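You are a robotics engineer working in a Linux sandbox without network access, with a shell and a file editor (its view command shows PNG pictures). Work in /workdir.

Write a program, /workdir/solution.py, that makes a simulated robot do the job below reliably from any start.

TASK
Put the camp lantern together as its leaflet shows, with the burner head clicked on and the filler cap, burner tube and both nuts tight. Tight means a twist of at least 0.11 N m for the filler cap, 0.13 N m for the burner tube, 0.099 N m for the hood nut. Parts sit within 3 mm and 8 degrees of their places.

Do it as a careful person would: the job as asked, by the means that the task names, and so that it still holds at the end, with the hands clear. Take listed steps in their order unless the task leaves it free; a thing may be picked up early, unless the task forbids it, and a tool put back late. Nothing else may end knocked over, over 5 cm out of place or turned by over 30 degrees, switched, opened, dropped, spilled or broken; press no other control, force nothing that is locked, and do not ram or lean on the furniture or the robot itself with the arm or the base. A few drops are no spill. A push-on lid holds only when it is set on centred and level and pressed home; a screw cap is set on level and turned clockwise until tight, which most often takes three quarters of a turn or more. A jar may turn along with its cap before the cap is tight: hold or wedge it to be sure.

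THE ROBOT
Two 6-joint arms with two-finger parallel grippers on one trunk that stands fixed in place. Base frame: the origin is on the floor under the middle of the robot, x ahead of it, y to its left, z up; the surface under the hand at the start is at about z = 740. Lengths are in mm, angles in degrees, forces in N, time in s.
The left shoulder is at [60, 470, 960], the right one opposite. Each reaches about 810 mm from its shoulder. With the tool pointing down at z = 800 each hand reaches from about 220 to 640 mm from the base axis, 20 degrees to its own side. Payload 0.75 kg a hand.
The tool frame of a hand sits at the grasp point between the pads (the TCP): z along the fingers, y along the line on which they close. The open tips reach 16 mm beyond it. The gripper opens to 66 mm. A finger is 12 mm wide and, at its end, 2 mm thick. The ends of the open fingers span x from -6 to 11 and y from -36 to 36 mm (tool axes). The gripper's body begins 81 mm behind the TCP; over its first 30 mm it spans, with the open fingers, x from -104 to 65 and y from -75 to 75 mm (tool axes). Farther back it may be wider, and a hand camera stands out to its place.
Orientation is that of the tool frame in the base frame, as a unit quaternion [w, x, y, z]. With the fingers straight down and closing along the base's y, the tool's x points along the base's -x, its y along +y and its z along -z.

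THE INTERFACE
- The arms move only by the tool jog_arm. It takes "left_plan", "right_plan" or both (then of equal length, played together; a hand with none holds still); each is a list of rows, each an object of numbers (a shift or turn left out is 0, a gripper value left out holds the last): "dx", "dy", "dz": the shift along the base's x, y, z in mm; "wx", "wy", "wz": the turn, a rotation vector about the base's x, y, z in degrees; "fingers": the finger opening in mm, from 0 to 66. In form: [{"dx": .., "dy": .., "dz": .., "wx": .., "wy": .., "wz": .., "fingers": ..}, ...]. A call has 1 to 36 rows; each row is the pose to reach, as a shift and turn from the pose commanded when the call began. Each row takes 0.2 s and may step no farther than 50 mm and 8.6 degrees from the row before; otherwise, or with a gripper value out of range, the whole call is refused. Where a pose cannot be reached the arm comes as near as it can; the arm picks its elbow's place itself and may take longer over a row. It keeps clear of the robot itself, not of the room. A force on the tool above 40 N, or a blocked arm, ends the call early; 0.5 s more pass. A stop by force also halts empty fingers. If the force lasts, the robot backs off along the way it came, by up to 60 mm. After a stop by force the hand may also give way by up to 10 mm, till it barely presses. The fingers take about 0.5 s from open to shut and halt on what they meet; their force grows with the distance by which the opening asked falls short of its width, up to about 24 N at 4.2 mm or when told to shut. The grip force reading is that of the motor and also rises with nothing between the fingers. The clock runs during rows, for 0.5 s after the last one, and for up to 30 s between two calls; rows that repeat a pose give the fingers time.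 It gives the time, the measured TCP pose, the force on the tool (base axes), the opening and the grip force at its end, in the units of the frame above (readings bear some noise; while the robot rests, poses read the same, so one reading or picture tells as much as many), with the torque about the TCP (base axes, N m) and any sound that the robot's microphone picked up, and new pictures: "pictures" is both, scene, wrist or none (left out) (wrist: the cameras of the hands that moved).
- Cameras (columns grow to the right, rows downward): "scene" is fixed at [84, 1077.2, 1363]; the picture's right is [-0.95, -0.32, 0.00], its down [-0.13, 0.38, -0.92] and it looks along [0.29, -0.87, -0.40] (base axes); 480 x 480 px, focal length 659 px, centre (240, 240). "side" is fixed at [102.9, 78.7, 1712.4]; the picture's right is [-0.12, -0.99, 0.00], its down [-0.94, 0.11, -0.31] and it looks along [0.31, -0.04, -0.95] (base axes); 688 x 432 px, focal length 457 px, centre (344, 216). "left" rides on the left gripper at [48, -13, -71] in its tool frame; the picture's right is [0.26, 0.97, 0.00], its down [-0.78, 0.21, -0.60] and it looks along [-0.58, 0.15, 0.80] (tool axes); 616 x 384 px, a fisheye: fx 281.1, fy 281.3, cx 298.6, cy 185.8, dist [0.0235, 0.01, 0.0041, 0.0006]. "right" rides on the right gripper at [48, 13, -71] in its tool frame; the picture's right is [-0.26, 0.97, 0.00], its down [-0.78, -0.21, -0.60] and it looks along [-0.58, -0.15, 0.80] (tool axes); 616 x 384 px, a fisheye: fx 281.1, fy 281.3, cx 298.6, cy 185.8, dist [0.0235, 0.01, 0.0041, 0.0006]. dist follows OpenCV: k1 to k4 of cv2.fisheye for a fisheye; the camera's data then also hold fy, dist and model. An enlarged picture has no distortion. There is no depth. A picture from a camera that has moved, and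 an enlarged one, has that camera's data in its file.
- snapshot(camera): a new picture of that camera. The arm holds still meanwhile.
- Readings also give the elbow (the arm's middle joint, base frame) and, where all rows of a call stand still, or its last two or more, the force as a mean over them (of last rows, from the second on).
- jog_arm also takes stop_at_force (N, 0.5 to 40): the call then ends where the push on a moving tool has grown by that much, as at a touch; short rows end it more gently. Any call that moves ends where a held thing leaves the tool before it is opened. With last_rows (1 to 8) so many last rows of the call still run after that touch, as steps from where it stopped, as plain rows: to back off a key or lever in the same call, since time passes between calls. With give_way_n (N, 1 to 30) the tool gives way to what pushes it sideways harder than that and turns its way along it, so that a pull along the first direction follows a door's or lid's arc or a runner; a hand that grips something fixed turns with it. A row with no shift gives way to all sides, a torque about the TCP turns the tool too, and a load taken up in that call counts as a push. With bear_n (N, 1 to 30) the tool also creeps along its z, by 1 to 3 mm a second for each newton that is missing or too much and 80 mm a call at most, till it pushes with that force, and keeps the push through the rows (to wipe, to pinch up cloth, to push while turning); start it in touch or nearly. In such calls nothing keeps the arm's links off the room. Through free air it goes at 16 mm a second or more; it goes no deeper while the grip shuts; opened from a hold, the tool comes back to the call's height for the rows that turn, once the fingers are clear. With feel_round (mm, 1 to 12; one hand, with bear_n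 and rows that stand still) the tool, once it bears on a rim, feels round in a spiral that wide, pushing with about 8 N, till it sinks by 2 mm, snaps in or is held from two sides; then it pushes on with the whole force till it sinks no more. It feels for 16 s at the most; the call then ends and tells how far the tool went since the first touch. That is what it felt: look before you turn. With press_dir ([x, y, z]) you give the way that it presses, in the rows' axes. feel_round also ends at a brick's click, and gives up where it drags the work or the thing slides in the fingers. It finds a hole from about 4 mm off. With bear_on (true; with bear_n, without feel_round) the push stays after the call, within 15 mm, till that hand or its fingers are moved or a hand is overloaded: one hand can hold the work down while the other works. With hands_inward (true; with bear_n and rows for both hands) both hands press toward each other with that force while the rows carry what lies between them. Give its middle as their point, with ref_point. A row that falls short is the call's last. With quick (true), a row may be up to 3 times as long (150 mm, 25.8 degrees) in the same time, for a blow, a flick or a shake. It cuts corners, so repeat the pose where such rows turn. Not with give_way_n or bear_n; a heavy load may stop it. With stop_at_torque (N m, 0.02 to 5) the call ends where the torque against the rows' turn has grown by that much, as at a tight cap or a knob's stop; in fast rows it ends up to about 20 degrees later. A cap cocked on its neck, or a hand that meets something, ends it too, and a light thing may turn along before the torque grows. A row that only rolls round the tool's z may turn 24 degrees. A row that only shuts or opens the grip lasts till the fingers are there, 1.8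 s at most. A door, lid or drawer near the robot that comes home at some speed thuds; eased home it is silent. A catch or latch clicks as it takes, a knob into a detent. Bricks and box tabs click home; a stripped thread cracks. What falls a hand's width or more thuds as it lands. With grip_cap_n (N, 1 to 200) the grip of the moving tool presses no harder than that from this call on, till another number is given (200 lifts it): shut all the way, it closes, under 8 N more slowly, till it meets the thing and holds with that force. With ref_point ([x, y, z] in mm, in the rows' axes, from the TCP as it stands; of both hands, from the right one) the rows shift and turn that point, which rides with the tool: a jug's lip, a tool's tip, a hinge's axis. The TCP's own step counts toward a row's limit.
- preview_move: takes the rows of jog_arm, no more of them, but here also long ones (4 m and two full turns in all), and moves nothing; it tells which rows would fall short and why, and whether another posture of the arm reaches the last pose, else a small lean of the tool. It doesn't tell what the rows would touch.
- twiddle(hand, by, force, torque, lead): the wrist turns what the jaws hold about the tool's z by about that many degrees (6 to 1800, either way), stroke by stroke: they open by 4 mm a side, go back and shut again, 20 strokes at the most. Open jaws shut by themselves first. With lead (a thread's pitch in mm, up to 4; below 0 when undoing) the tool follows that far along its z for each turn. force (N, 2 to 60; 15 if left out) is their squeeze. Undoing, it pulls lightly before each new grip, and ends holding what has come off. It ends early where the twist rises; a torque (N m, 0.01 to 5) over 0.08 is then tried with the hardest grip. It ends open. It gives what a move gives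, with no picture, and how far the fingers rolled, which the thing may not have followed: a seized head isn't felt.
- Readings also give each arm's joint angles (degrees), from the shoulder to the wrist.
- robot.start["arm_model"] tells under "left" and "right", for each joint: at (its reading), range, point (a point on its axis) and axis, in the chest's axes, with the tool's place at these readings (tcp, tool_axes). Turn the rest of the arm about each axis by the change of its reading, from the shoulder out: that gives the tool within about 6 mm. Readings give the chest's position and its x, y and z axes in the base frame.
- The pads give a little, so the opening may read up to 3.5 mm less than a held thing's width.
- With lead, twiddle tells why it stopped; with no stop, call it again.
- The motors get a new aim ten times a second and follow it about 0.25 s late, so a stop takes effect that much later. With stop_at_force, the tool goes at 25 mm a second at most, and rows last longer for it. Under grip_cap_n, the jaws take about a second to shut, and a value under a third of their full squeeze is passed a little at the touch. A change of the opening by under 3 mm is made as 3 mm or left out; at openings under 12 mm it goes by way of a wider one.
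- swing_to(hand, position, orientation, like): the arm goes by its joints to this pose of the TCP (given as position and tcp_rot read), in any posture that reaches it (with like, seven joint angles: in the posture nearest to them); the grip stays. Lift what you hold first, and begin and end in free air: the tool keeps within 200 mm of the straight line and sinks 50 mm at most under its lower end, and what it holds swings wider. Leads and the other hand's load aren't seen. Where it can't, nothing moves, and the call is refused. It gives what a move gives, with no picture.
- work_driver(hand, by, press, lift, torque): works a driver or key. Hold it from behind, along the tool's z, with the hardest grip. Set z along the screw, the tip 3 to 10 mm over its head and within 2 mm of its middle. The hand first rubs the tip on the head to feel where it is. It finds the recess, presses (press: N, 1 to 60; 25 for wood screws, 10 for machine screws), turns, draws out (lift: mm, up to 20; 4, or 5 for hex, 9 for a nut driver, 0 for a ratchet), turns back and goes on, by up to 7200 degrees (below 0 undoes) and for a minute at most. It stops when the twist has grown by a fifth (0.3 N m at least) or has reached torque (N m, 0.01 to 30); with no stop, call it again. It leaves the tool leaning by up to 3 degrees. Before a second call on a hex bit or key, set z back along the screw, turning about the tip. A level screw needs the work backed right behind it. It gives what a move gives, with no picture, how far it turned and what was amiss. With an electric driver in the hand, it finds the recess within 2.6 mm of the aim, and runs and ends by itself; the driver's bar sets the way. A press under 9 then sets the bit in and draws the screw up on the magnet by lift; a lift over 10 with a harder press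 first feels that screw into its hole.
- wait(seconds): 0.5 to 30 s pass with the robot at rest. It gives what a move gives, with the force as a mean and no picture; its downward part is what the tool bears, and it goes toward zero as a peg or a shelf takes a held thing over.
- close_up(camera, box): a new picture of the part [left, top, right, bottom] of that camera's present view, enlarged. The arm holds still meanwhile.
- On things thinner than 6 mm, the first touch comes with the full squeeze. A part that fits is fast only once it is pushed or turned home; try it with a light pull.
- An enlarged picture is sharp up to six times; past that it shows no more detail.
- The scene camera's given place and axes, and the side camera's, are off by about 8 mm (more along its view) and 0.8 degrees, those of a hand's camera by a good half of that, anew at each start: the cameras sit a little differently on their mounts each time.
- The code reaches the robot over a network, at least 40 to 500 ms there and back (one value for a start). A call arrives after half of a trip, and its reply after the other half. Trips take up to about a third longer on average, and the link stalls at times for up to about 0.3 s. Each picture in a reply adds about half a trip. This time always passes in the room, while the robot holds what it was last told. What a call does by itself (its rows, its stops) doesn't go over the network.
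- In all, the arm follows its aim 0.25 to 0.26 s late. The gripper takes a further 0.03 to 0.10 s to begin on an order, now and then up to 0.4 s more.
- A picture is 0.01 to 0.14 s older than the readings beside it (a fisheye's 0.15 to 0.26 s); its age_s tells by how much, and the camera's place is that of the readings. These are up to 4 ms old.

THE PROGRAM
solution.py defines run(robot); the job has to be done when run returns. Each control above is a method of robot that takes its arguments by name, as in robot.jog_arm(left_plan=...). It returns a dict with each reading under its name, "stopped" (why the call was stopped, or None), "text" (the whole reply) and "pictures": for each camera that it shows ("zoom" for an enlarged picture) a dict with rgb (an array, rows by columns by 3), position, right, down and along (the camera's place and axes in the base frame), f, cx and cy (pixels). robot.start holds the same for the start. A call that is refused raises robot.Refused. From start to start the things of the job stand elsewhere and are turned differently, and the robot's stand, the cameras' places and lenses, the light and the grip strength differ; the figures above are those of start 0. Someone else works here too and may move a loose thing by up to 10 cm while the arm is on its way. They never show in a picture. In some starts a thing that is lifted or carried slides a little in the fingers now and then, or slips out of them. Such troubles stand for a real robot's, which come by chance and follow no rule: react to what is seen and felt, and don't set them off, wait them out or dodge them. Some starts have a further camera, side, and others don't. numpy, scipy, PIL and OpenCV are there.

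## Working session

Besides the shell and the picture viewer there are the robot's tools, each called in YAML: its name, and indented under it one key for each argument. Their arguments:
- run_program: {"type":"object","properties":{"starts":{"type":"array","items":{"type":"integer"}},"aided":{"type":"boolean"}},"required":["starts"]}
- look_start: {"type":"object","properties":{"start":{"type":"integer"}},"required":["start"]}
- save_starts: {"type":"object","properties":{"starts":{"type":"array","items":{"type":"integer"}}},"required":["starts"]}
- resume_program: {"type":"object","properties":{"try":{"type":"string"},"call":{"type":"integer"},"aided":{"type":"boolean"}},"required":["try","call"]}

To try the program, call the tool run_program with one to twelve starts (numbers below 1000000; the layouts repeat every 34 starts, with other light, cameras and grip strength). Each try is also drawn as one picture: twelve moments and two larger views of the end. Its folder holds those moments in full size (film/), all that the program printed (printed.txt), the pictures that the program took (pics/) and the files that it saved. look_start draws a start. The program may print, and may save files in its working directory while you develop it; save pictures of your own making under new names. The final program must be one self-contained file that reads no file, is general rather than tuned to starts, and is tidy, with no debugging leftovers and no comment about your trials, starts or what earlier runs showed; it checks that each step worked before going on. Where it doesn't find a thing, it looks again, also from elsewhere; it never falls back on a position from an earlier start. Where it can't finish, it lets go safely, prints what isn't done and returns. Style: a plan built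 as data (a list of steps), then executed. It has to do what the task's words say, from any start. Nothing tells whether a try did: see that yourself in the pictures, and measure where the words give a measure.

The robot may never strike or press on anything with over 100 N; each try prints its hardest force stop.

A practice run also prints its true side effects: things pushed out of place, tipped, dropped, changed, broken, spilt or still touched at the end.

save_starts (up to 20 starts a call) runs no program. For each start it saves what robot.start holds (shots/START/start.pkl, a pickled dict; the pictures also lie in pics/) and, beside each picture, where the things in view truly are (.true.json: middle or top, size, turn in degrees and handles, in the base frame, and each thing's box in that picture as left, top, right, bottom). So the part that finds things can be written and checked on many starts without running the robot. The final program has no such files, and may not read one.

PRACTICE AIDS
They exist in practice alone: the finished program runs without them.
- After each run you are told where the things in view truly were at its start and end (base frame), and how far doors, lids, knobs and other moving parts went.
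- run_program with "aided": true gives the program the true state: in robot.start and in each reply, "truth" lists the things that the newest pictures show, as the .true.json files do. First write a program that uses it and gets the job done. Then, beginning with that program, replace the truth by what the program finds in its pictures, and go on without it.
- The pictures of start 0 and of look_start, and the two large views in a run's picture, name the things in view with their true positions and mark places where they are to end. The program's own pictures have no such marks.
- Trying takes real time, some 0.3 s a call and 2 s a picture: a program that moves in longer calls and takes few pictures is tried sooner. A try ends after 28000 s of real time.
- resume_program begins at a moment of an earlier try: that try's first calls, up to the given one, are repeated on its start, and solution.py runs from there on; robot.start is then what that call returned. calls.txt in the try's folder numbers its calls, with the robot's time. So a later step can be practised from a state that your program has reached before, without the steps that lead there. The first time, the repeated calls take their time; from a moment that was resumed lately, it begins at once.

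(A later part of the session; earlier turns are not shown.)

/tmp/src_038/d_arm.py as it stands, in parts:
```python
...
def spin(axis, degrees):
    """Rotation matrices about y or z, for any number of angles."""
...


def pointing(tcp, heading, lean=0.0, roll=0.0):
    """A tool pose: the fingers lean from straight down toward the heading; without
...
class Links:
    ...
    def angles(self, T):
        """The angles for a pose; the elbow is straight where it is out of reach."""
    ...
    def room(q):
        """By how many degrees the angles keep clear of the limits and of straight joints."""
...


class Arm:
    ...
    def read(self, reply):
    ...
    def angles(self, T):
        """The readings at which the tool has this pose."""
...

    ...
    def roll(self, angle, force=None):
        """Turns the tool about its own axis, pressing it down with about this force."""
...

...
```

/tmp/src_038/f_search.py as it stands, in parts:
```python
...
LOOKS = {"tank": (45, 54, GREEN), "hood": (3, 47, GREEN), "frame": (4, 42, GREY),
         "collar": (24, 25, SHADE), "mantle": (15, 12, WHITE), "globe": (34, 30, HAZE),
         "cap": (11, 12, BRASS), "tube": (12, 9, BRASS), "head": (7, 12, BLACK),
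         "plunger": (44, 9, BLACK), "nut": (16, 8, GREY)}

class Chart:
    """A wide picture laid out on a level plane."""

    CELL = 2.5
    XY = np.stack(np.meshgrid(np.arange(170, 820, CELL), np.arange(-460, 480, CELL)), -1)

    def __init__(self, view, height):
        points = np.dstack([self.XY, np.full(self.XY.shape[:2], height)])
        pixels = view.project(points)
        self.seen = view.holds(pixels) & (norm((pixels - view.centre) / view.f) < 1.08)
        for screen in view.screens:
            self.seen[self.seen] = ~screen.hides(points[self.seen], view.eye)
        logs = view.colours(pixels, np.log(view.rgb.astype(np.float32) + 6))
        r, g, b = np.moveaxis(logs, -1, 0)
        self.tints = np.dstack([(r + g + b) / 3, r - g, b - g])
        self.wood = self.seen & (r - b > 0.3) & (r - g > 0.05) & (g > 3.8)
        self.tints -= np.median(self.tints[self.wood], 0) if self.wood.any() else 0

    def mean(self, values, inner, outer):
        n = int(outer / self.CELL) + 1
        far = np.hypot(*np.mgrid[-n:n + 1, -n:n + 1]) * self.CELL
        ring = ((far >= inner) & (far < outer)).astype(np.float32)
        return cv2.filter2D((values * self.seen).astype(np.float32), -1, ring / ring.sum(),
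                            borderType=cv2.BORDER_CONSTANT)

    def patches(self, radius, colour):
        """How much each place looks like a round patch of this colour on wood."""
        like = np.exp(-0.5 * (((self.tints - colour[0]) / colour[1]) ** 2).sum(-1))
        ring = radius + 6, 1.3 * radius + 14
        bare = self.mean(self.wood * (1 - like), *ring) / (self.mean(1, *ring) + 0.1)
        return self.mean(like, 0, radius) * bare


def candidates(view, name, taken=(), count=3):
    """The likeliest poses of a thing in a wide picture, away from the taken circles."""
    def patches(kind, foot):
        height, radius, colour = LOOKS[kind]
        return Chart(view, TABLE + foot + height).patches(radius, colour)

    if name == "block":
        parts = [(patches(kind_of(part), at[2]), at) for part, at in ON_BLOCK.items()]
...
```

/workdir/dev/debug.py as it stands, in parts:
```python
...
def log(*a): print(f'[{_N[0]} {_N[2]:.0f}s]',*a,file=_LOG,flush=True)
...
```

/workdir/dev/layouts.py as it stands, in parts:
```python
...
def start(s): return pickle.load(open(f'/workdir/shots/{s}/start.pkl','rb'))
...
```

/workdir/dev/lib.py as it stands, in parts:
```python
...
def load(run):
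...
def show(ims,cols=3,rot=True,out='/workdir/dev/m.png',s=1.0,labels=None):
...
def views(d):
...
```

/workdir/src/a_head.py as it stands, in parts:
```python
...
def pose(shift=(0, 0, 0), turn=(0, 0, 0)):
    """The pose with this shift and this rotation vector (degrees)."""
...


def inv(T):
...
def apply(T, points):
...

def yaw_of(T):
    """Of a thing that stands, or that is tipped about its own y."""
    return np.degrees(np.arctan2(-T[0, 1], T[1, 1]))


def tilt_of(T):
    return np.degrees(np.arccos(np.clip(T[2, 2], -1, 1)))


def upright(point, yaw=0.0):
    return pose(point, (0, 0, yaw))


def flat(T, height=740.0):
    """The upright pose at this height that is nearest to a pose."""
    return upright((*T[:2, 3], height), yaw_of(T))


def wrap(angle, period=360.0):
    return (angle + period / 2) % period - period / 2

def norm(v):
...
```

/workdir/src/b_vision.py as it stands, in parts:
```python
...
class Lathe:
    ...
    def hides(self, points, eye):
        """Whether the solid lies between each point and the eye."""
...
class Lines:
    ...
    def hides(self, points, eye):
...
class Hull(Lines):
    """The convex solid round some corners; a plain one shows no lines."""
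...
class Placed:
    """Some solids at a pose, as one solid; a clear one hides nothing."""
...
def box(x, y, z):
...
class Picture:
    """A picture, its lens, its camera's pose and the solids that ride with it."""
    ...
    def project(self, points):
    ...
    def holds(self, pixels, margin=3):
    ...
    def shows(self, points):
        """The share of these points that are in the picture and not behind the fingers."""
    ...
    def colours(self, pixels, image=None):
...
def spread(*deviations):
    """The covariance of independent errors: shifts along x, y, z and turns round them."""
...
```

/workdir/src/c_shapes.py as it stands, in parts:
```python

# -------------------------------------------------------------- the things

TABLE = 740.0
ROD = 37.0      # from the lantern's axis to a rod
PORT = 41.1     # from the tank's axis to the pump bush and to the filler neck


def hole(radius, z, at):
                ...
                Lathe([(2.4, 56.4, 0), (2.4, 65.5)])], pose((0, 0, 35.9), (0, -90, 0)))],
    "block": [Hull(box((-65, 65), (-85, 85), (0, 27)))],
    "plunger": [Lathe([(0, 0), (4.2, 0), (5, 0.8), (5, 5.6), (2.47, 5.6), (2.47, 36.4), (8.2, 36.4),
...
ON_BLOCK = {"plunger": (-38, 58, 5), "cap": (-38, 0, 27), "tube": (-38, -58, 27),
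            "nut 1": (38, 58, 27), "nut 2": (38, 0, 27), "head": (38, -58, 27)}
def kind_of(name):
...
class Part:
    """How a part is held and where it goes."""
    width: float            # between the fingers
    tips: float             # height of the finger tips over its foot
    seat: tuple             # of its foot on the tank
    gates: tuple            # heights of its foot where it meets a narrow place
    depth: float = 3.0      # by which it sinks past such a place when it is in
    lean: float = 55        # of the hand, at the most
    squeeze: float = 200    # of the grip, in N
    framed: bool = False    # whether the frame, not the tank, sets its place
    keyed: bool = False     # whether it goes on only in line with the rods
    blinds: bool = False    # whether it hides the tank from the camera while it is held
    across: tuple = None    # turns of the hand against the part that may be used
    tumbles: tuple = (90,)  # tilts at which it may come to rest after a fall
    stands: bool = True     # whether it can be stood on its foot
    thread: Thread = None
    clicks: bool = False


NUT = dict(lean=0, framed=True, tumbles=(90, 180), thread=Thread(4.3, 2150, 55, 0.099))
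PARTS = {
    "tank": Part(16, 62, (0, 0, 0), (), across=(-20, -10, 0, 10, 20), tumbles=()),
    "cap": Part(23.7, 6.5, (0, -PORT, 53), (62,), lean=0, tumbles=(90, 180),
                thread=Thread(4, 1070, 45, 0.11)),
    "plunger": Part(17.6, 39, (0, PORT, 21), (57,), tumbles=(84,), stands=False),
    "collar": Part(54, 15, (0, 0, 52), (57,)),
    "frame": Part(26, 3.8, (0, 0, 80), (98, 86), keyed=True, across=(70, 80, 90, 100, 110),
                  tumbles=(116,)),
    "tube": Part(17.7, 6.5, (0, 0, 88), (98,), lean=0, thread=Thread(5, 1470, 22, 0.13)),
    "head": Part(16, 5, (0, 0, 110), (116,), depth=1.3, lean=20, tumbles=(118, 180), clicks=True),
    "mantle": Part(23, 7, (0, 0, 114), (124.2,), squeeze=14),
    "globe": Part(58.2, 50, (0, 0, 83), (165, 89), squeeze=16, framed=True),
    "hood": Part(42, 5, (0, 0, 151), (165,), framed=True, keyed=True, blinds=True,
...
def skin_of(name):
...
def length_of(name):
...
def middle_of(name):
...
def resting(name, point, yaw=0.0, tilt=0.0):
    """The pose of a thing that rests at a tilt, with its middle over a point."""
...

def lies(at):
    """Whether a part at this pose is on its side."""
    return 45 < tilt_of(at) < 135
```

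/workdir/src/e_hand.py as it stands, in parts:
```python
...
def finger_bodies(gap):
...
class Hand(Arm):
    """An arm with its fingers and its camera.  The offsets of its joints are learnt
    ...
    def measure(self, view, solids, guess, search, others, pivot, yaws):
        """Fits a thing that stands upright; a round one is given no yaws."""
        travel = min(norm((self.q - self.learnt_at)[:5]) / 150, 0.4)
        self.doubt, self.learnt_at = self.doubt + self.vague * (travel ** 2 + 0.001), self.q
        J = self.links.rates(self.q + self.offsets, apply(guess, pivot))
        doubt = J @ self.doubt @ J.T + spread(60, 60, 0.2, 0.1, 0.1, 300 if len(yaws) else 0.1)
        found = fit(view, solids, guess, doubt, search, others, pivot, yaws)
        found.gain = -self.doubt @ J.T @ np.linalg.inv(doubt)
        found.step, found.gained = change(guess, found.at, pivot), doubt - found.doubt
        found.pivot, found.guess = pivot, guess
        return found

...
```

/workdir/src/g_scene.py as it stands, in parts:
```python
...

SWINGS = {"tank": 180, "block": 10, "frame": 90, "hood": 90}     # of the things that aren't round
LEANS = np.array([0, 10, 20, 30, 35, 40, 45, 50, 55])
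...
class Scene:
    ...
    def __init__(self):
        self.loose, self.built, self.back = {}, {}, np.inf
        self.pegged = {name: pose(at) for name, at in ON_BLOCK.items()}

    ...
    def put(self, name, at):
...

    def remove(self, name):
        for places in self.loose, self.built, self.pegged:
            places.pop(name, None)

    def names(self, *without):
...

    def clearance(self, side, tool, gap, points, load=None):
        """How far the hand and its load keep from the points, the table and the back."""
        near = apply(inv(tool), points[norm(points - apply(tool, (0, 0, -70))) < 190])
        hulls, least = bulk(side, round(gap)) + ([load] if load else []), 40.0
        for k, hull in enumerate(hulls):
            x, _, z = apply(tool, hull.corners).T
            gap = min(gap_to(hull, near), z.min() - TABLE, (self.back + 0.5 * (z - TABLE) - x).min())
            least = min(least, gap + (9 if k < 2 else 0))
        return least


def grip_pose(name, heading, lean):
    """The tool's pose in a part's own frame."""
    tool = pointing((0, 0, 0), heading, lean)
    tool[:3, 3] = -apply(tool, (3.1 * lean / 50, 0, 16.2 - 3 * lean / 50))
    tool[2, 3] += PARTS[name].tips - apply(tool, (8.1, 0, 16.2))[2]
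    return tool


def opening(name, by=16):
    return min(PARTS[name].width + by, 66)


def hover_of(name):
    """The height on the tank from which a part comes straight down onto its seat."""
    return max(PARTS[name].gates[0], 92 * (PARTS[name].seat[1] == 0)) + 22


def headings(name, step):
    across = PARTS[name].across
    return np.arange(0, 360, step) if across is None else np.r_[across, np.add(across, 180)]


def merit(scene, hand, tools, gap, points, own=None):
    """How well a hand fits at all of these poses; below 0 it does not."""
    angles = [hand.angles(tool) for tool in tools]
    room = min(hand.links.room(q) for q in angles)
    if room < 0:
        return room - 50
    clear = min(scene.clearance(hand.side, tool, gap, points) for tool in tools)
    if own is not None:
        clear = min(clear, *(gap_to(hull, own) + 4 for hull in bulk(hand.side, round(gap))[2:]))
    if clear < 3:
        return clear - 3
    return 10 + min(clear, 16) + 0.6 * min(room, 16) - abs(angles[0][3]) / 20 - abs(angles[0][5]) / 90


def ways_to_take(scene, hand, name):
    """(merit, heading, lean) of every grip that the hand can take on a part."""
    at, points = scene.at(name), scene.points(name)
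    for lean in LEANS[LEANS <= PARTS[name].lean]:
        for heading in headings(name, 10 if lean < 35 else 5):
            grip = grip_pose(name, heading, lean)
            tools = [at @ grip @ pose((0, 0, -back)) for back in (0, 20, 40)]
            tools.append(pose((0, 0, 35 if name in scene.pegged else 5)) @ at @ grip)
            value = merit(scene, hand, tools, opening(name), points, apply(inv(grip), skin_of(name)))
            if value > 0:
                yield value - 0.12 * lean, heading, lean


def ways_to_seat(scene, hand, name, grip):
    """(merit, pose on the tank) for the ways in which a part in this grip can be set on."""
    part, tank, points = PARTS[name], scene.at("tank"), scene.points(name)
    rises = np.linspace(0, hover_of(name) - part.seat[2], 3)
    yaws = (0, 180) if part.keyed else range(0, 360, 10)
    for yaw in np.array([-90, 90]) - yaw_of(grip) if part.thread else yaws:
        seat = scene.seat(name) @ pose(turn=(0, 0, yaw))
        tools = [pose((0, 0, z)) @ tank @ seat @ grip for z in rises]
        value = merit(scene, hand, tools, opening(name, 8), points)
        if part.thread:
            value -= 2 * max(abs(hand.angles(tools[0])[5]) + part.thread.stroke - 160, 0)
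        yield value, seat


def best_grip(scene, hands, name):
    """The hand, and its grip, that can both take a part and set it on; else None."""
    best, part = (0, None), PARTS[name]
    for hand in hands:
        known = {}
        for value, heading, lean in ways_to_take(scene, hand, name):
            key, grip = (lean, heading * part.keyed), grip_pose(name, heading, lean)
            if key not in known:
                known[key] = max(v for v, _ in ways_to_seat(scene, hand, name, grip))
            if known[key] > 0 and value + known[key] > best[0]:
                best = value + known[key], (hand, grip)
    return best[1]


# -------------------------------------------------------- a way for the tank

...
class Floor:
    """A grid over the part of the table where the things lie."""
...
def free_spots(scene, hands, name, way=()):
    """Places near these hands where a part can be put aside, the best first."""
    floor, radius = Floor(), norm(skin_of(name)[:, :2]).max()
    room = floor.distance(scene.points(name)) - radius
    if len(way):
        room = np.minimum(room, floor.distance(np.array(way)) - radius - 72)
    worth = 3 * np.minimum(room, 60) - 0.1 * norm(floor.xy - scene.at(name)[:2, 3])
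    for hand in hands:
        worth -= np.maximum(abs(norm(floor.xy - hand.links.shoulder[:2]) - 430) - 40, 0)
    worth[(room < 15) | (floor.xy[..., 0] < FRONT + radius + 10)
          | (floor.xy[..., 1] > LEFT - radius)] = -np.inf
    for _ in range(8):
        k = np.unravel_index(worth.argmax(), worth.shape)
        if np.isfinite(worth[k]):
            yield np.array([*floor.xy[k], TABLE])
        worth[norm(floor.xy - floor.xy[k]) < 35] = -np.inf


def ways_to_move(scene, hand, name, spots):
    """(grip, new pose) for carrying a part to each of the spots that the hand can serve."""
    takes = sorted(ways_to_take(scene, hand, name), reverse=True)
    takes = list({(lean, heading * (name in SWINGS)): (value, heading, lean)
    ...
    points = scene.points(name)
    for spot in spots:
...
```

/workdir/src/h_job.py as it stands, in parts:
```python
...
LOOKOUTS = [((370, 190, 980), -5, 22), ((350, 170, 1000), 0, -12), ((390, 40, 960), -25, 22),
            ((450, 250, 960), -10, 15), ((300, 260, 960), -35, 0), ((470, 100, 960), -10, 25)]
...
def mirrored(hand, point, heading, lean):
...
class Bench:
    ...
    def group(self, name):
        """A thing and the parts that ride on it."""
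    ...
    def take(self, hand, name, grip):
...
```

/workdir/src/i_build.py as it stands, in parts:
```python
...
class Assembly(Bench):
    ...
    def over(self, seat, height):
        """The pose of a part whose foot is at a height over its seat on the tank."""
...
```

```bash
cd /workdir; python3 - <<'E'
import re
p='src/f_search.py'; s=open(p).read()
a=s.index('class Chart:')
s=s[:a]+'''class Chart:
    """A wide picture laid out on a level plane, without the things that are known."""

    CELL = 2.5
    XY = np.stack(np.meshgrid(np.arange(130, 800, CELL), np.arange(-440, 440, CELL)), -1)

    def __init__(self, view, height, known):
        points = np.dstack([self.XY, np.full(self.XY.shape[:2], height)])
        pixels = view.project(points)
        covered = np.zeros(view.rgb.shape[:2], np.uint8)
        for skin in known:
            cv2.fillConvexPoly(covered, cv2.convexHull(view.project(skin).astype(np.int32)), 1)
        self.seen = (view.holds(pixels) & (norm((pixels - view.centre) / view.f) < 1.08)
                     & (view.colours(pixels, covered)[..., 0] == 0))
        for screen in view.screens:
            self.seen[self.seen] = ~screen.hides(points[self.seen], view.eye)
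        logs = view.colours(pixels, np.log(view.rgb.astype(np.float32) + 6))
        r, g, b = np.moveaxis(logs, -1, 0)
        self.tints = np.dstack([(r + g + b) / 3, r - g, b - g])
        self.wood = self.seen & (r - b > 0.3) & (r - g > 0.05) & (g > 3.8)
        self.tints -= np.median(self.tints[self.wood], 0) if self.wood.any() else 0

    def mean(self, values, inner, outer, side=0):
        """The mean of what is seen in a ring round each place, or in its half to one side."""
        n = int(outer / self.CELL) + 1
        way = (np.arange(-n, n + 1) + 1j * np.arange(-n, n + 1)[:, None]) * self.CELL
        ring = ((abs(way) >= inner) & (abs(way) < outer) & ((way * side).real >= 0))
        return cv2.filter2D((values * self.seen).astype(np.float32), -1,
                            (ring / ring.sum()).astype(np.float32), borderType=cv2.BORDER_CONSTANT)

    def patches(self, radius, colour):
        """How much each place looks like a round patch of this colour with wood all round."""
        like = np.exp(-0.5 * (((self.tints - colour[0]) / colour[1]) ** 2).sum(-1))
        rings = [(radius + 6, 1.3 * radius + 14, side) for side in (1, -1, 1j, -1j)]
        bare = np.min([(self.mean(self.wood * (1 - like), *ring) + 0.04) / (self.mean(1, *ring) + 0.1)
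                       for ring in rings], 0)
        return self.mean(like, 0, radius) * bare


def candidates(view, members, known, count=4):
    """The likeliest places and yaws in a wide picture for a group of things,
    given as their names and their places in the group."""
    patches = []
    for name, at in members.items():
        height, radius, colour = LOOKS[kind_of(name)]
        patches.append((Chart(view, TABLE + at[2] + height, known).patches(radius, colour), at))
    yaws = np.arange(0, 360, 5 if len(members) > 1 else 360)
    scores = [np.mean([np.roll(score, np.rint(-spin("z", yaw) @ at / Chart.CELL)[:2].astype(int), (1, 0))
                       for score, at in patches], 0) for yaw in yaws]
    score, best = np.max(scores, 0), np.argmax(scores, 0)
    for _ in range(count):
        k = np.unravel_index(score.argmax(), score.shape)
        if score[k] > 0.08:
            yield np.array([*Chart.XY[k], TABLE]), yaws[best[k]], score[k]
        score[norm(Chart.XY - Chart.XY[k]) < radius + 12] = 0
'''
open(p,'w').write(s)
E
cd dev; cat t8.py | head -30; cat > e3.py <<'E'
from lib import *
import collections,time
from multiprocessing import Pool
NM={'pump plunger':'plunger','slotted collar':'collar','lantern frame':'frame','hard mantle':'mantle','glass globe':'globe','lantern hood':'hood','filler cap':'cap','burner tube':'tube','burner head':'head','hood nut':'nut 1','lantern tank':'tank','drilled parts block':'block'}
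def truepose(t):
    n=NM[t['name']]; c=np.array(t['centre'],float); tilt=t.get('tilt') or 0
    return n,pose(c)@pose(turn=(0,0,t.get('yaw') or 0))@pose(turn=(0,tilt,0))@pose(-middle_of(n))
def one(s):
    out=[]
    for k,v in enumerate([v for v in views(f'039_start{s}') if v.tag=='wide']):
        T=[(*truepose(t),t) for t in v.truth if t['name'] in NM]
        for i,(n,at,t) in enumerate(T):
            c=np.array(t['centre'],float)
            if n in('tank','block') or c[2]<700 or c[2]>786: continue
            if v.shows(apply(at,skin_of(n)[::5]))<.9: continue
            known=[apply(a,skin_of(m)) for j,(m,a,_) in enumerate(T) if j!=i and m!='block' and a[2,3]>700]
            known.append(apply(v.loose['tank'],skin_of('tank')))
            h=LOOKS[kind_of(n)][0]
            p=c+(v.eye-c)*(740+h-c[2])/(v.eye[2]-c[2])
            C=list(candidates(v,{n:np.zeros(3)},known,8))
            d=[norm(q[0][:2]-p[:2]) for q in C]
            r=next((j for j,x in enumerate(d) if x<28),9)
            out.append((s,k,n,t.get('tilt') or 0,r,C[r][2] if r<9 else 0,d[r] if r<9 else 0,norm(c-v.eye),[q[2] for j,q in enumerate(C) if j!=r][:1],tuple(c)))
    return out
if __name__=='__main__':
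    R=sum(Pool(4).map(one,range(122,130)),[])
    pickle.dump(R,open('/tmp/e3.pkl','wb'))
    for n in sorted({r[2] for r in R}):
        for ly in (0,1):
            X=[r for r in R if r[2]==n and (45<r[3]<135)==ly]
            if X: print(n,'lying' if ly else 'up',len(X),'ranks',np.bincount([r[4] for r in X],minlength=10),'score',np.percentile([r[5] for r in X],[10,50,90]),'off',np.percentile([r[6] for r in X],[50,90]),'false',np.percentile([(r[8]+[0])[0] for r in X],[50,90]))
    B=collections.defaultdict(list)
    for r in R: B[(r[0],r[2],r[3],tuple(np.round(np.array(r[9])/15)))].append(r[4])
    for k,v in B.items():
        if sum(x<4 for x in v)<2: print(k[:3],np.array(k[3])*15,v)
E
nproc; time python3 e3.py
```

```text
from lib import *
from layouts import start,truth
NM={'pump plunger':'plunger','slotted collar':'collar','lantern frame':'frame','hard mantle':'mantle','glass globe':'globe','lantern hood':'hood','filler cap':'cap','burner tube':'tube','burner head':'head','hood nut':'nut','drilled parts block':'block','lantern tank':'tank'}
def true_poses(T):
    return [(NM[t['name']],upright((*t['centre'][:2],t['foot_top_z'][0]),t['yaw']+90)) for t in T if t['name'] in NM]
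def tool(r,h):
    q=r[h+'_tcp_rot'];T=np.eye(4);T[:3,:3]=Rotation.from_quat([*q[1:],q[0]]).as_matrix();T[:3,3]=r[h+'_position'];return T
def finger_hulls(gap):
    return [Hull((np.array([(8.1,0,16.2),(-1.9,0,16.2),(8.1,1.5,16.2),(-1.9,1.5,16.2),(21,7,-50),(-26,7,-50),(21,24,-40),(-24,24,-40),(28,7,-50),(28,24,-50)])+(0,gap/2,0))*(1,s,1),plain=True) for s in(1,-1)]
if __name__=='__main__':
  ims=[]
  for s in range(34):
    S=start(s);tp=true_poses(truth(s));out=''
    for h in('left','right'):
        d=S['pictures'][h];T=tool(S,h);p=Picture(d,camera_pose(d),[Placed(finger_hulls(66),T)])
        O=pose((450,50 if h=='left' else -50,750))
        sol=[Placed(SHAPES[n],inv(O)@a) for n,a in tp if n!='globe']
        f=fit([p],sol,O,[20,20,8,3,3,3],search=40);f=fit([p],sol,f.at,[20,20,8,3,3,3])
        Tt=O@inv(f.at)@T
        out+=f" {h} {f.share:.2f} {f.count} dp {Tt[:3,3]-T[:3,3]} dr {turn_of(Tt@inv(T))}"
        if s<3: ims.append(draw(p,[Placed(sol,f.at)]))
    print(s,out)
  show(ims,2)
2
cap up 24 ranks [18  0  0  0  0  0  0  0  0  6] score [0.   0.25 0.65] off [ 4.54 10.02] false [0.1  0.13]
collar up 36 ranks [20  1  3  3  3  2  0  0  0  4] score [0.05 0.3  0.49] off [16.29 24.95] false [0.19 0.29]
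collar lying 14 ranks [1 2 0 1 1 0 0 0 0 9] score [0.   0.   0.12] off [0.  5.8] false [0.16 0.24]
frame up 14 ranks [6 0 0 1 1 3 0 0 0 3] score [0.   0.1  0.73] off [19.03 25.28] false [0.38 0.7 ]
frame lying 4 ranks [0 0 0 0 0 0 0 0 0 4] score [0. 0. 0.] off [0. 0.] false [0.16 0.23]
globe up 19 ranks [15  2  0  0  0  0  0  0  0  2] score [0.19 0.38 0.51] off [15.3  23.35] false [0.3  0.39]
globe lying 10 ranks [8 0 0 0 0 1 1 0 0 0] score [0.11 0.32 0.53] off [17.69 22.32] false [0.2  0.32]
head up 45 ranks [31  3  0  0  0  0  0  0  0 11] score [0.   0.42 0.56] off [ 5.37 21.68] false [0.1  0.25]
hood up 49 ranks [48  0  0  0  0  0  0  0  0  1] score [0.36 0.68 0.78] off [ 5.88 15.35] false [0.11 0.11]
mantle up 20 ranks [17  2  0  0  0  0  0  0  0  1] score [0.18 0.53 0.64] off [11.75 23.67] false [0.25 0.29]
mantle lying 30 ranks [26  2  0  0  0  0  0  0  0  2] score [0.27 0.53 0.67] off [13.01 25.16] false [0.28 0.37]
nut 1 up 62 ranks [31  0  1  2  2  1  3  4  0 18] score [0.   0.28 0.69] off [ 9.34 19.96] false [0.3  0.39]
nut 1 lying 23 ranks [8 4 2 2 2 0 0 0 0 5] score [0.   0.38 0.55] off [ 9.38 18.31] false [0.32 0.63]
plunger lying 11 ranks [3 0 0 0 1 0 0 0 0 7] score [0.  0.  0.4] off [ 0.   19.11] false [0.15 0.41]
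tube up 24 ranks [19  0  0  0  0  0  0  0  0  5] score [0.   0.35 0.51] off [ 3.11 10.7 ] false [0.1 0.2]
tube lying 13 ranks [13  0  0  0  0  0  0  0  0  0] score [0.31 0.5  0.61] off [ 4.91 11.2 ] false [0.13 0.15]
(122, 'cap', 0) [360.  90. 750.] [0, 9]
(122, 'nut 1', 90) [330. -30. 750.] [9, 0]
(123, 'plunger', 84) [420. 330. 750.] [9, 9, 9, 4]
(124, 'mantle', 117) [390.  60. 750.] [9]
(125, 'collar', 90) [705.  30. 765.] [9, 9, 9, 9, 9, 9]
(125, 'plunger', 84) [360. 105. 750.] [9]
(125, 'head', 0) [375.  45. 750.] [1]
(126, 'nut 1', 0) [375. 195. 780.] [0, 9, 9, 9]
(126, 'frame', 116) [585.  30. 765.] [9, 9, 9, 9]
(127, 'plunger', 84) [330.  75. 750.] [9, 0]
(127, 'frame', 0) [ 345. -105.  780.] [9, 0]
(127, 'nut 1', 90) [375.  75. 750.] [0, 4]
(129, 'nut 1', 180) [405. 120. 750.] [9, 0, 7, 7, 9]
(129, 'frame', 0) [420. -75. 780.] [9]
(129, 'globe', 12) [405. -90. 780.] [9, 9]
real	1m6.424s
user	2m7.531s
sys	0m3.230s
```

```bash
cd /workdir/dev; cat > e4.py <<'E'
from lib import *
R=pickle.load(open('/tmp/e3.pkl','rb'))
W={s:[v for v in views(f'039_start{s}') if v.tag=='wide'] for s in range(122,130)}
ims=[];lab=[]
for r in R:
    if r[4]>=4 and not(r[2]=='frame' and r[3]>40):
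        v=W[r[0]][r[1]];u=v.project(np.array(r[9])).astype(int)
        im=np.pad(v.rgb,((40,40),(40,40),(0,0)))[u[1]:u[1]+80,u[0]:u[0]+80]
        ims.append(cv2.resize(im,None,fx=1.5,fy=1.5));lab.append(f'{r[2][:4]}{r[4]} {norm((u-v.centre)/v.f):.1f}')
print(len(ims));show(ims[:88],11,labels=lab)
E
python3 e4.py
```

```text
99
```

View /workdir/dev/m.png

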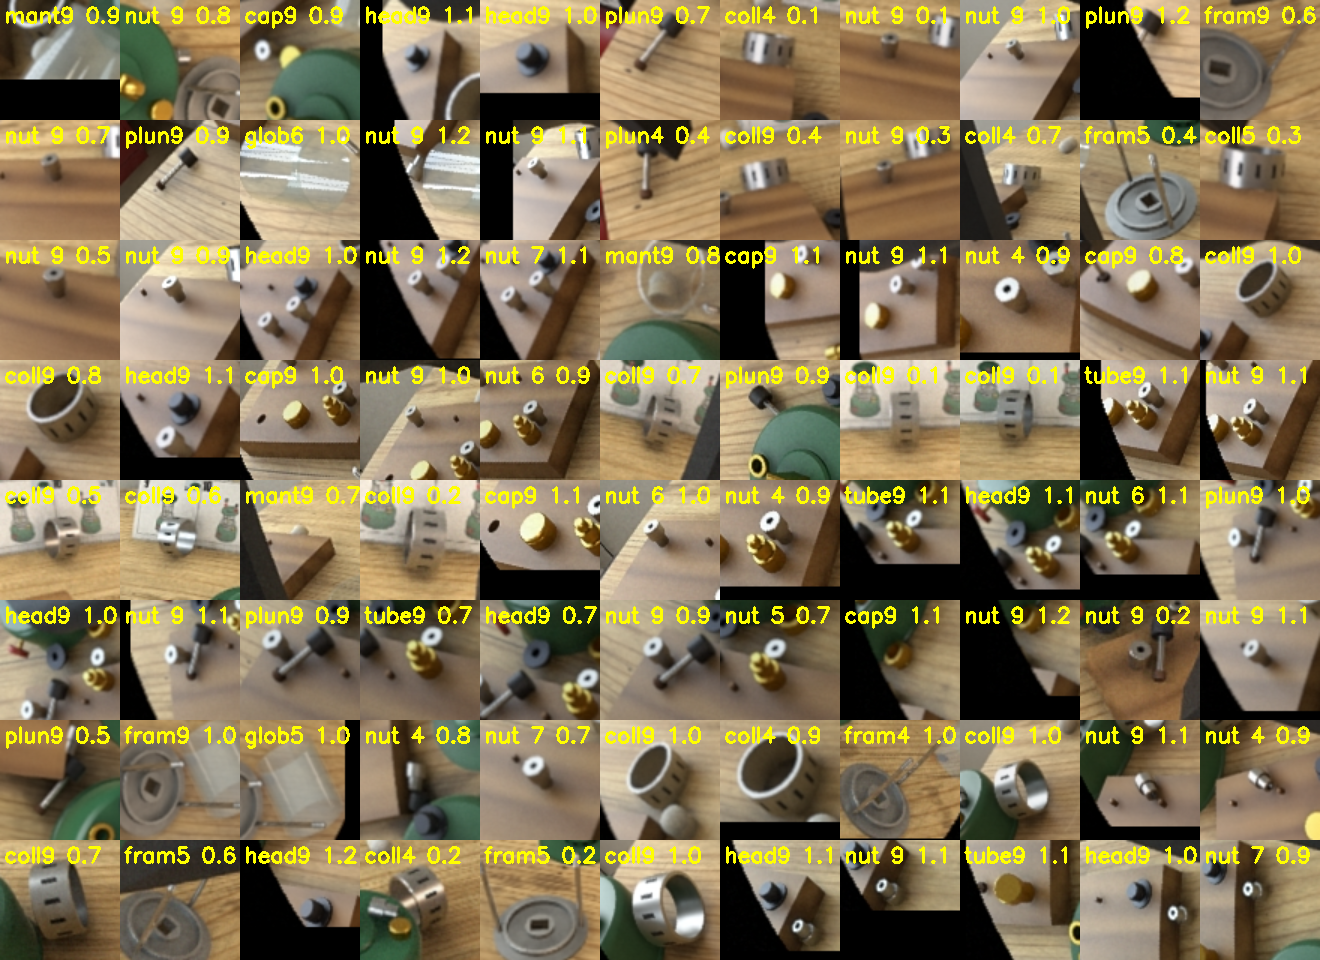

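```bash
cd /workdir; python3 - <<'E'
p='src/f_search.py'; s=open(p).read()
a=s.index('    def patches(self'); b=s.index('def candidates')
s=s[:a]+'''    def patches(self, radius, colour):
        """How much each place looks like a round patch of this colour with wood all round,
        or at least stands out from what is round it."""
        ring = radius + 6, 1.3 * radius + 14
        like = np.exp(-0.5 * (((self.tints - colour[0]) / colour[1]) ** 2).sum(-1))
        bare = np.min([(self.mean(self.wood * (1 - like), *ring, side) + 0.04)
                       / (self.mean(1, *ring, side) + 0.1) for side in (1, -1, 1j, -1j)], 0)
        inside, outside = self.mean(1, 0, radius), self.mean(1, *ring) + 1e-3
        contrast, clutter = 0, 0
        for tint in np.moveaxis(self.tints / (0.35, 0.07, 0.12), -1, 0):
            ground = self.mean(tint, *ring) / outside
            clutter += self.mean(tint ** 2, *ring) / outside - ground ** 2
            contrast += (self.mean(tint ** 2, 0, radius) - 2 * ground * self.mean(tint, 0, radius)
                         + ground ** 2 * inside)
        return (self.mean(like, 0, radius) * bare
                + GW * outside * contrast / (contrast + GA * clutter + GB))

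import os
GW,GA,GB=map(float,os.environ.get('G','0.5 2 4').split())

'''+s[b:]
open(p,'w').write(s)
p='dev/e3.py'; s=open(p).read()
s=s.replace("            p=c+","            if (t.get('tilt') or 0)<20: c=apply(at,(0,0,h))\n            if norm((v.project(c)-v.centre)/v.f)>1.0 or n=='frame' and t['tilt']>20: continue\n            p=c+").replace("range(122,130)),[])","range(122,130)),[])").replace('Pool(4)','Pool(2)')
open(p,'w').write(s)
E
cd dev; time python3 e3.py
```

```text
cap up 19 ranks [18  0  0  0  0  0  0  0  0  1] score [0.46 0.67 1.07] off [ 3.61 12.7 ] false [0.36 0.44]
collar up 31 ranks [23  3  2  1  1  1  0  0  0  0] score [0.38 0.55 0.74] off [13.3  17.48] false [0.4  0.49]
collar lying 13 ranks [1 2 0 1 1 1 1 0 0 6] score [0.   0.23 0.28] off [ 0.3  16.95] false [0.32 0.41]
frame up 14 ranks [13  0  0  0  0  0  0  0  0  1] score [0.71 0.94 1.1 ] off [ 6.19 18.83] false [0.31 0.34]
globe up 19 ranks [13  3  1  0  0  0  0  0  0  2] score [0.26 0.51 0.68] off [14.23 23.76] false [0.48 0.58]
globe lying 8 ranks [7 0 1 0 0 0 0 0 0 0] score [0.44 0.61 0.75] off [17.69 23.99] false [0.34 0.4 ]
head up 38 ranks [33  2  0  0  1  0  0  0  0  2] score [0.39 0.89 0.98] off [ 6.62 22.47] false [0.33 0.55]
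hood up 48 ranks [47  0  1  0  0  0  0  0  0  0] score [0.61 1.08 1.25] off [ 6.41 14.53] false [0.27 0.31]
mantle up 19 ranks [17  0  1  0  0  0  0  0  0  1] score [0.45 0.8  1.  ] off [10.23 21.62] false [0.37 0.42]
mantle lying 29 ranks [25  1  0  0  1  0  0  0  0  2] score [0.41 0.8  0.99] off [13.23 23.84] false [0.42 0.53]
nut 1 up 52 ranks [37  1  2  1  0  1  1  2  0  7] score [0.   0.87 1.02] off [ 7.42 20.89] false [0.49 0.65]
nut 1 lying 19 ranks [8 7 1 1 0 0 0 0 0 2] score [0.39 0.74 0.94] off [ 8.35 18.09] false [0.53 0.88]
plunger lying 9 ranks [4 0 0 1 0 0 0 0 0 4] score [0.   0.26 0.76] off [15.91 21.03] false [0.4  0.74]
tube up 20 ranks [17  1  1  0  0  0  0  0  0  1] score [0.4  0.76 0.92] off [4.31 9.48] false [0.43 0.48]
tube lying 12 ranks [11  1  0  0  0  0  0  0  0  0] score [0.8  0.9  1.02] off [ 4.9  10.21] false [0.36 0.38]
(122, 'cap', 0) [360.  90. 750.] [0, 9]
(122, 'nut 1', 90) [330. -30. 750.] [9, 0]
(123, 'plunger', 84) [420. 330. 750.] [9, 0, 9]
(124, 'mantle', 117) [390.  60. 750.] [9]
(125, 'collar', 90) [705.  30. 765.] [9, 9, 9, 9, 9, 9]
(125, 'plunger', 84) [360. 105. 750.] [9]
(125, 'head', 0) [375.  45. 750.] [1]
(126, 'head', 169) [435. 195. 750.] [1, 9, 9, 4]
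(126, 'nut 1', 0) [375. 195. 780.] [0, 9, 7]
(127, 'plunger', 84) [330.  75. 750.] [3, 9]
(129, 'frame', 0) [420. -75. 750.] [9]
(129, 'globe', 12) [405. -90. 780.] [9, 9]
real	0m54.065s
user	1m45.567s
sys	0m1.206s
```

```bash
cd /workdir; sed -i '/^import os$/d; /^GW,GA,GB/d; s/GW \* outside \* contrast \/ (contrast + GA \* clutter + GB)/0.5 * outside * contrast \/ (contrast + 2 * clutter + 4)/' src/f_search.py; python3 - <<'E'
p='/workdir/src/f_search.py'; s=open(p).read()
s=s.replace("4))\n\n\n\ndef candidates","4))\n\n\ndef candidates"); open(p,'w').write(s)
E
cd dev; cat > e5.py <<'E'
from s1 import *
import itertools
class R: pass
r=R();r.start=start(0);H=[Hand(r,s) for s in('left','right')]
G=np.mgrid[220:730:20,-340:341:20,750:751].reshape(3,-1).T*1.
def cover(lk,gap=66,hands=H):
    out=[]
    for h in hands:
        T=mirrored(h,*lk)
        if h.links.room(h.links.angles(T))<6: return None
        v=Picture(h.lens,T@h.camera);scr=Placed(finger_bodies(gap),T);ok=np.ones(len(G),bool)
        for d in((25,0,0),(-25,0,0),(0,25,0),(0,-25,0)):
            P=G+d;u=v.project(P);ok&=v.holds(u)&(norm((u-v.centre)/v.f)<0.98)&~scr.hides(P,v.eye)
        D=G-v.eye;ok&=(norm(D)<470)&(norm(D[:,:2])<-D[:,2]*1.25)
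        out.append(ok)
    return out
if __name__=='__main__':
  for gap in(66,0):
    tot=np.zeros(len(G))
    for lk in LOOKOUTS:
        c=cover(lk,gap)
        if c is None: print('unreach',lk);continue
        tot+=c[0]*1+c[1];print(gap,lk,c[0].mean().round(2),(tot>0).mean().round(2),(tot>1).mean().round(2),(tot>2).mean().round(2))
  L=[((x,y,z),hd,ln) for x in(250,320,390,460,530) for y in(-40,40,120,200,280) for z in(970,1040) for hd in(-60,-30,0,30) for ln in(-30,-15,0,15)]
  for gap in(66,0):
    C={lk:c for lk in L if (c:=cover(lk,gap)) is not None};tot=np.zeros(len(G))
    for k in range(6):
        val=lambda t:(1-0.4**t).mean()
        lk=max(C,key=lambda lk:val(tot+C[lk][0]+C[lk][1]));tot=tot+C[lk][0]+C[lk][1]
        print(gap,lk,C[lk][0].mean().round(2),(tot>0).mean().round(2),(tot>1).mean().round(2),(tot>2).mean().round(2))
E
time python3 e5.py
```

```text
66 ((370, 190, 980), -5, 22) 0.21 0.37 0.05 0.0
66 ((350, 170, 1000), 0, -12) 0.32 0.67 0.39 0.0
66 ((390, 40, 960), -25, 22) 0.23 0.72 0.46 0.24
66 ((450, 250, 960), -10, 15) 0.18 0.8 0.47 0.33
66 ((300, 260, 960), -35, 0) 0.22 0.85 0.62 0.38
66 ((470, 100, 960), -10, 25) 0.21 0.9 0.68 0.42
0 ((370, 190, 980), -5, 22) 0.2 0.34 0.06 0.0
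0 ((350, 170, 1000), 0, -12) 0.23 0.63 0.17 0.04
0 ((390, 40, 960), -25, 22) 0.22 0.67 0.35 0.15
0 ((450, 250, 960), -10, 15) 0.16 0.7 0.43 0.24
0 ((300, 260, 960), -35, 0) 0.15 0.77 0.61 0.27
0 ((470, 100, 960), -10, 25) 0.21 0.87 0.64 0.35
66 ((390, 120, 970), 0, -30) 0.38 0.68 0.08 0.0
66 ((320, 40, 970), -30, -15) 0.38 0.87 0.48 0.16
66 ((460, 120, 970), 30, -15) 0.35 0.97 0.74 0.4
66 ((460, 280, 970), -30, -15) 0.25 0.99 0.92 0.58
66 ((390, 280, 970), -30, -30) 0.29 0.99 0.96 0.79
66 ((460, 120, 970), -30, 0) 0.3 1.0 1.0 0.88
0 ((390, 40, 970), -60, 0) 0.29 0.53 0.03 0.0
0 ((390, 40, 970), -30, 0) 0.3 0.75 0.33 0.06
0 ((460, 120, 970), 30, -15) 0.26 0.88 0.55 0.19
0 ((390, 120, 970), -60, -15) 0.27 0.95 0.74 0.4
0 ((530, 120, 970), -30, 15) 0.24 0.99 0.85 0.57
0 ((320, 40, 970), -30, -15) 0.29 1.0 0.9 0.74
real	0m6.330s
user	0m5.181s
sys	0m1.341s
```

```bash
cd /workdir; python3 - <<'E'
def sub(p,*pairs):
    p='/workdir/src/'+p; s=open(p).read()
    for a,b in zip(pairs[::2],pairs[1::2]):
        assert s.count(a)==1,(p,a,s.count(a))
        s=s.replace(a,b)
    open(p,'w').write(s)
def cut(p,a,b,new):
    p='/workdir/src/'+p; s=open(p).read(); i=s.index(a); j=s.index(b,i) if b else len(s)
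    open(p,'w').write(s[:i]+new+s[j:])
open('/workdir/dev/ed.py','w').write('''def sub(p,*pairs):
    p='/workdir/src/'+p; s=open(p).read()
    for a,b in zip(pairs[::2],pairs[1::2]):
        assert s.count(a)==1,(p,a,s.count(a))
        s=s.replace(a,b)
    open(p,'w').write(s)
def cut(p,a,b,new):
    p='/workdir/src/'+p; s=open(p).read(); i=s.index(a); j=s.index(b,i) if b else len(s)
    open(p,'w').write(s[:i]+new+s[j:])
''')
cut('a_head.py','def yaw_of','def upright','''def tilt_of(T):
    return np.degrees(np.arccos(np.clip(T[2, 2], -1, 1)))


def lies(T):
    """Whether a thing at this pose is on its side."""
    return 45 < tilt_of(T) < 135


def yaw_of(T):
    """Of a thing that lies, the way that its axis points."""
    return np.degrees(np.arctan2(T[1, 2], T[0, 2]) if lies(T) else np.arctan2(-T[0, 1], T[1, 1]))


''')
cut('c_shapes.py','\n\ndef lies',None,'')
sub('c_shapes.py',
'''    tumbles: tuple = (90,)  # tilts at which it may come to rest after a fall
''','''    waist: float = 7        # height at which it is taken when it has fallen over
    tumbles: tuple = (90,)  # tilts at which it may come to rest after a fall
''',
'NUT = dict(lean=0, framed=True, tumbles=(90, 180), thread','NUT = dict(lean=0, framed=True, waist=16, tumbles=(90, 180), thread',
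'(57,), tumbles=(84,), stands=False)','(57,), waist=44, tumbles=(84,), stands=False)',
'(0, 0, 52), (57,)),','(0, 0, 52), (57,), waist=14),',
'tumbles=(116,))','tumbles=())',
'lean=20, tumbles=(118, 180), clicks','lean=20, tumbles=(), clicks',
'squeeze=16, framed=True)','squeeze=16, framed=True, waist=34)',
'''    width: float            # between the fingers''','''    width: float            # between the fingers''',
'    lean: float = 55        # of the hand, at the most','    lean: float = 55        # of the hand that sets it on, at the most')
sub('e_hand.py',
'''        """Fits a thing that stands upright; a round one is given no yaws."""''',
'''        """Fits a thing whose height and tilt are known; a round one is given no yaws."""''',
'''        doubt = J @ self.doubt @ J.T + spread(60, 60, 0.2, 0.1, 0.1, 300 if len(yaws) else 0.1)
''','''        slop, swing = 1.5 if lies(guess) else 0.1, max(np.ptp(yaws), 6) if len(yaws) else 0.1
        doubt = J @ self.doubt @ J.T + spread(60, 60, 0.1 + slop / 2, slop, slop, swing)
''')
sub('f_search.py',', yaws[best[k]], score[k]',', yaws[best[k]]','score[k] > 0.08','score[k] > 0.2')

sub('g_scene.py','"block": 10,','"block": 180,',
'''        self.loose, self.built, self.back = {}, {}, np.inf
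''','''        self.loose, self.built, self.last, self.back = {}, {}, {}, -np.inf
''',
'''    def remove(self, name):
        for places''','''    def remove(self, name):
        if name in self.names():
            self.last[name] = self.at(name)
        for places''',
'''    def clearance(self''','''    def haunts(self, name):
        """The poses at which a thing is sought first."""
        if name in self.loose or name in self.last:
            yield self.loose.get(name, self.last.get(name))
        if name in ON_BLOCK:
            yield self.at("block") @ pose(ON_BLOCK[name])

    def postures(self, name, eye, point, yaw):
        """The poses that a thing may have that is seen in line with a point of the table."""
        if name not in PARTS or name == "tank":
            return [upright(point, yaw)]
        points = [point]
        if "block" in self.loose:
            raised = point + (eye - point) * BLOCK[2] / (eye[2] - TABLE)
            if (abs(apply(inv(self.at("block")), raised)) < np.add(BLOCK, 20)).all():
                points.append(raised)
        return [resting(name, p, yaw, tilt) for p in points for tilt in (0, *PARTS[name].tumbles)]

    def clearance(self''')
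sub('c_shapes.py','[Hull(box((-65, 65), (-85, 85), (0, 27)))]','[Hull(np.multiply(box((-1, 1), (-1, 1), (0, 1)), BLOCK))]',
'''PORT = 41.1     # from the tank's axis to the pump bush and to the filler neck
''','''PORT = 41.1     # from the tank's axis to the pump bush and to the filler neck
BLOCK = (65, 85, 27)    # a top corner of the block that carries the small parts
''')
cut('g_scene.py','def grip_pose','def hover_of','''def grip_pose(name, heading, lean):
    """The tool's pose in the frame of a part that stands."""
    tool = pointing((0, 0, 0), heading, lean)
    tool[:3, 3] = -apply(tool, (3.1 * lean / 50, 0, 16.2 - 3 * lean / 50))
    tool[2, 3] += PARTS[name].tips - apply(tool, (8.1, 0, 16.2))[2]
    return tool


def side_grip(name, heading, lean, roll):
    """The tool's pose in the frame of a part that has fallen over.  The finger tips keep
    off the table, whether the part lies on its side or stands on the end they point to."""
    part, tool = PARTS[name], pointing((0, 0, 0), heading, lean, roll)
    cos, sin = abs(tool[2, 2]), np.sin(np.radians(lean))
    depth = min(part.width / 2 - 2.5 - 5 * cos, 7) / sin
    height = length_of(name) / 2 if endwise(tool) else part.waist
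    margin = 2.5 + depth * cos + 5 * sin
    if cos > 0.5:
        height = max(height, margin) if lean < 90 else min(height, length_of(name) - margin)
    tool[:3, 3] = (0, 0, height) - apply(tool, (3.1, 0, 16.2 - depth))
    return tool


def endwise(grip):
    return abs(grip[2, 1]) > 0.7


def width_of(name, grip):
    return length_of(name) if endwise(grip) else PARTS[name].width


def opening(name, grip, by=16):
    return min(width_of(name, grip) + by, 66)


def lean_of(tool):
    return 180 - tilt_of(tool)


def grips_on(name, at):
    """The grips that may be tried on a part at this pose."""
    if tilt_of(at) <= 45:
        across = PARTS[name].across
        return [grip_pose(name, heading, lean) for lean in LEANS for heading in
                (np.r_[across, np.add(across, 180)] if across else range(0, 360, 5 + 5 * (lean < 35)))]
    if not lies(at):
        return [side_grip(name, heading, lean, roll) for heading in range(0, 360, 15)
                for lean in (130, 135, 140) for roll in (0, 180)]
    down = np.degrees(np.arctan2(-at[2, 1], -at[2, 0]))
    return ([side_grip(name, down, lean, roll)
             for lean in (40, 45, 50, 70, 90, 110, 130) for roll in (0, 180)]
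            + [side_grip(name, down + aside, 90, roll) for aside in (-45, -25, 0, 25, 45)
               for roll in (-90, 90) if length_of(name) < 55])


def sort_of(name, grip):
    """What grips have in common that differ only by a turn of a round part."""
    return tuple((grip if name in SWINGS else grip[2]).round(2).flat)


''')
cut('g_scene.py','def headings','def merit','')
cut('g_scene.py','def ways_to_take','def ways_to_seat','''def ways_to_take(scene, hand, name, lean=180):
    """(merit, grip) for the grips up to this lean that the hand can take, the best first."""
    at, points, ways = scene.at(name), scene.points(name), []
    for grip in grips_on(name, at):
        if lean_of(grip) < lean + 0.1:
            tools = [at @ grip @ pose((0, 0, -back)) for back in (0, 20, 40)]
            tools.append(pose((0, 0, 35 if name in scene.pegged else 5)) @ at @ grip)
            value = merit(scene, hand, tools, opening(name, grip), points,
                          apply(inv(grip), skin_of(name)))
            if value > 0:
                ways.append((value - 0.12 * lean_of(tools[0]), grip))
    return sorted(ways, key=lambda way: -way[0])


def best_of_each_sort(name, ways):
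    firsts = {}
    for value, grip in ways:
        firsts.setdefault(sort_of(name, grip), (value, grip))
    return list(firsts.values())


''')
sub('g_scene.py','value = merit(scene, hand, tools, opening(name, 8), points)','value = merit(scene, hand, tools, opening(name, grip, 8), points)')
cut('g_scene.py','def best_grip','# ------','''def best_grip(scene, hands, name):
    """The hand, and its grip, that can both take a part and set it on; else None.
    A part that has fallen over is to be stood up first, if it can stand."""
    best, part = (0, None), PARTS[name]
    if part.stands and tilt_of(scene.at(name)) > 45:
        return None
    for hand in hands:
        for value, grip in best_of_each_sort(name, ways_to_take(scene, hand, name, part.lean)):
            seating = max(v for v, _ in ways_to_seat(scene, hand, name, grip))
            if seating > 0 and value + seating > best[0]:
                best = value + seating, (hand, grip)
    return best[1]


''')
cut('g_scene.py','def ways_to_move',None,'''def ways_to_move(scene, hand, name, spots, tilt=0):
    """(grip, new pose) for carrying a part to the spots and leaving it there at a tilt:
    at each spot the best way to stand it, or the best for each direction to lay it."""
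    takes, points = best_of_each_sort(name, ways_to_take(scene, hand, name)), scene.points(name)
    takes = [take for take in takes if abs(lean_of(take[1]) - tilt) < 56][:8]
    for spot in spots if takes else ():
        ways = []
        for yaw in range(0, 360, 20):
            for value, grip in takes:
                under = np.degrees(np.arctan2(grip[1, 2], grip[0, 2])) if tilt else 0
                at = resting(name, spot, yaw, tilt) @ pose(turn=(0, 0, -under))
                tools = [pose((0, 0, z)) @ at @ grip for z in (0, 35)]
                fits = merit(scene, hand, tools, opening(name, grip), points)
                ways += [(value + fits, yaw * (tilt > 0), grip, at)] if fits > 14 else []
        ways.sort(key=lambda way: -way[0])
        for k, (_, direction, grip, at) in enumerate(ways):
            if all(direction != way[1] for way in ways[:k]):
                yield grip, at


def nearest_first(scene, hands, name):
    return sorted(hands, key=lambda hand: norm(hand.links.shoulder - scene.at(name)[:3, 3]))


def next_move(scene, hands, name, count):
    """(hand, grip, new pose) of the first of so many moves after which a part can be
    taken to its seat; else None."""
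    part, trial = PARTS[name], copy.deepcopy(scene)
    trial.remove(name)
    fallen = tilt_of(scene.at(name)) > 45
    tilt = part.tumbles[0] if fallen and count > 1 or not part.stands else 0
    for hand in nearest_first(scene, hands, name):
        spots = free_spots(scene, {hand, hands[0]}, name)
        for grip, at in ways_to_move(scene, hand, name, spots, tilt):
            trial.put(name, at)
            if next_move(trial, hands, name, count - 1) if count > 1 else best_grip(trial, hands, name):
                return hand, grip, at
    return None
''')
sub('g_scene.py','''floor, radius = Floor(), norm(skin_of(name)[:, :2]).max()''','''floor, radius = Floor(), norm(skin_of(name)[:, :2]).max()''')
E
grep -n "back" src/*.py | grep -v "^src/[ab]_"
```

```text
src/e_hand.py:13:    front, back, notch = (8.1, -0.12, 16.2), (-1.9, -0.12, 16.2), (1.85, 1.67, -1.5)
src/e_hand.py:14:    ends = [(front, back), (back, (-15.8, 3.76, -22.2)), (front, (13.6, 2.75, -12.2)),
src/e_hand.py:37:        back = np.linalg.inv(self.links.rates(self.q, self.tool[:3, 3]))
src/e_hand.py:38:        self.vague = back @ spread(4, 4, 4, 2, 2, 2) @ back.T + 0.1 * np.eye(6)
src/g_scene.py:29:        self.loose, self.built, self.last, self.back = {}, {}, {}, -np.inf
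src/g_scene.py:87:        """How far the hand and its load keep from the points, the table and the back."""
src/g_scene.py:92:            gap = min(gap_to(hull, near), z.min() - TABLE, (self.back + 0.5 * (z - TABLE) - x).min())
src/g_scene.py:180:            tools = [at @ grip @ pose((0, 0, -back)) for back in (0, 20, 40)]
src/h_job.py:127:        self.scene.back = self.scene.points()[:, 0].max() + 15
src/i_build.py:126:        """Opens the fingers, turns them back to a heading and takes hold of the part again."""
src/i_build.py:222:    def put_back(self):
src/i_build.py:260:GIVE_UP = [("put the part back", (Assembly.put_back,)), PLAN[-1]]
```

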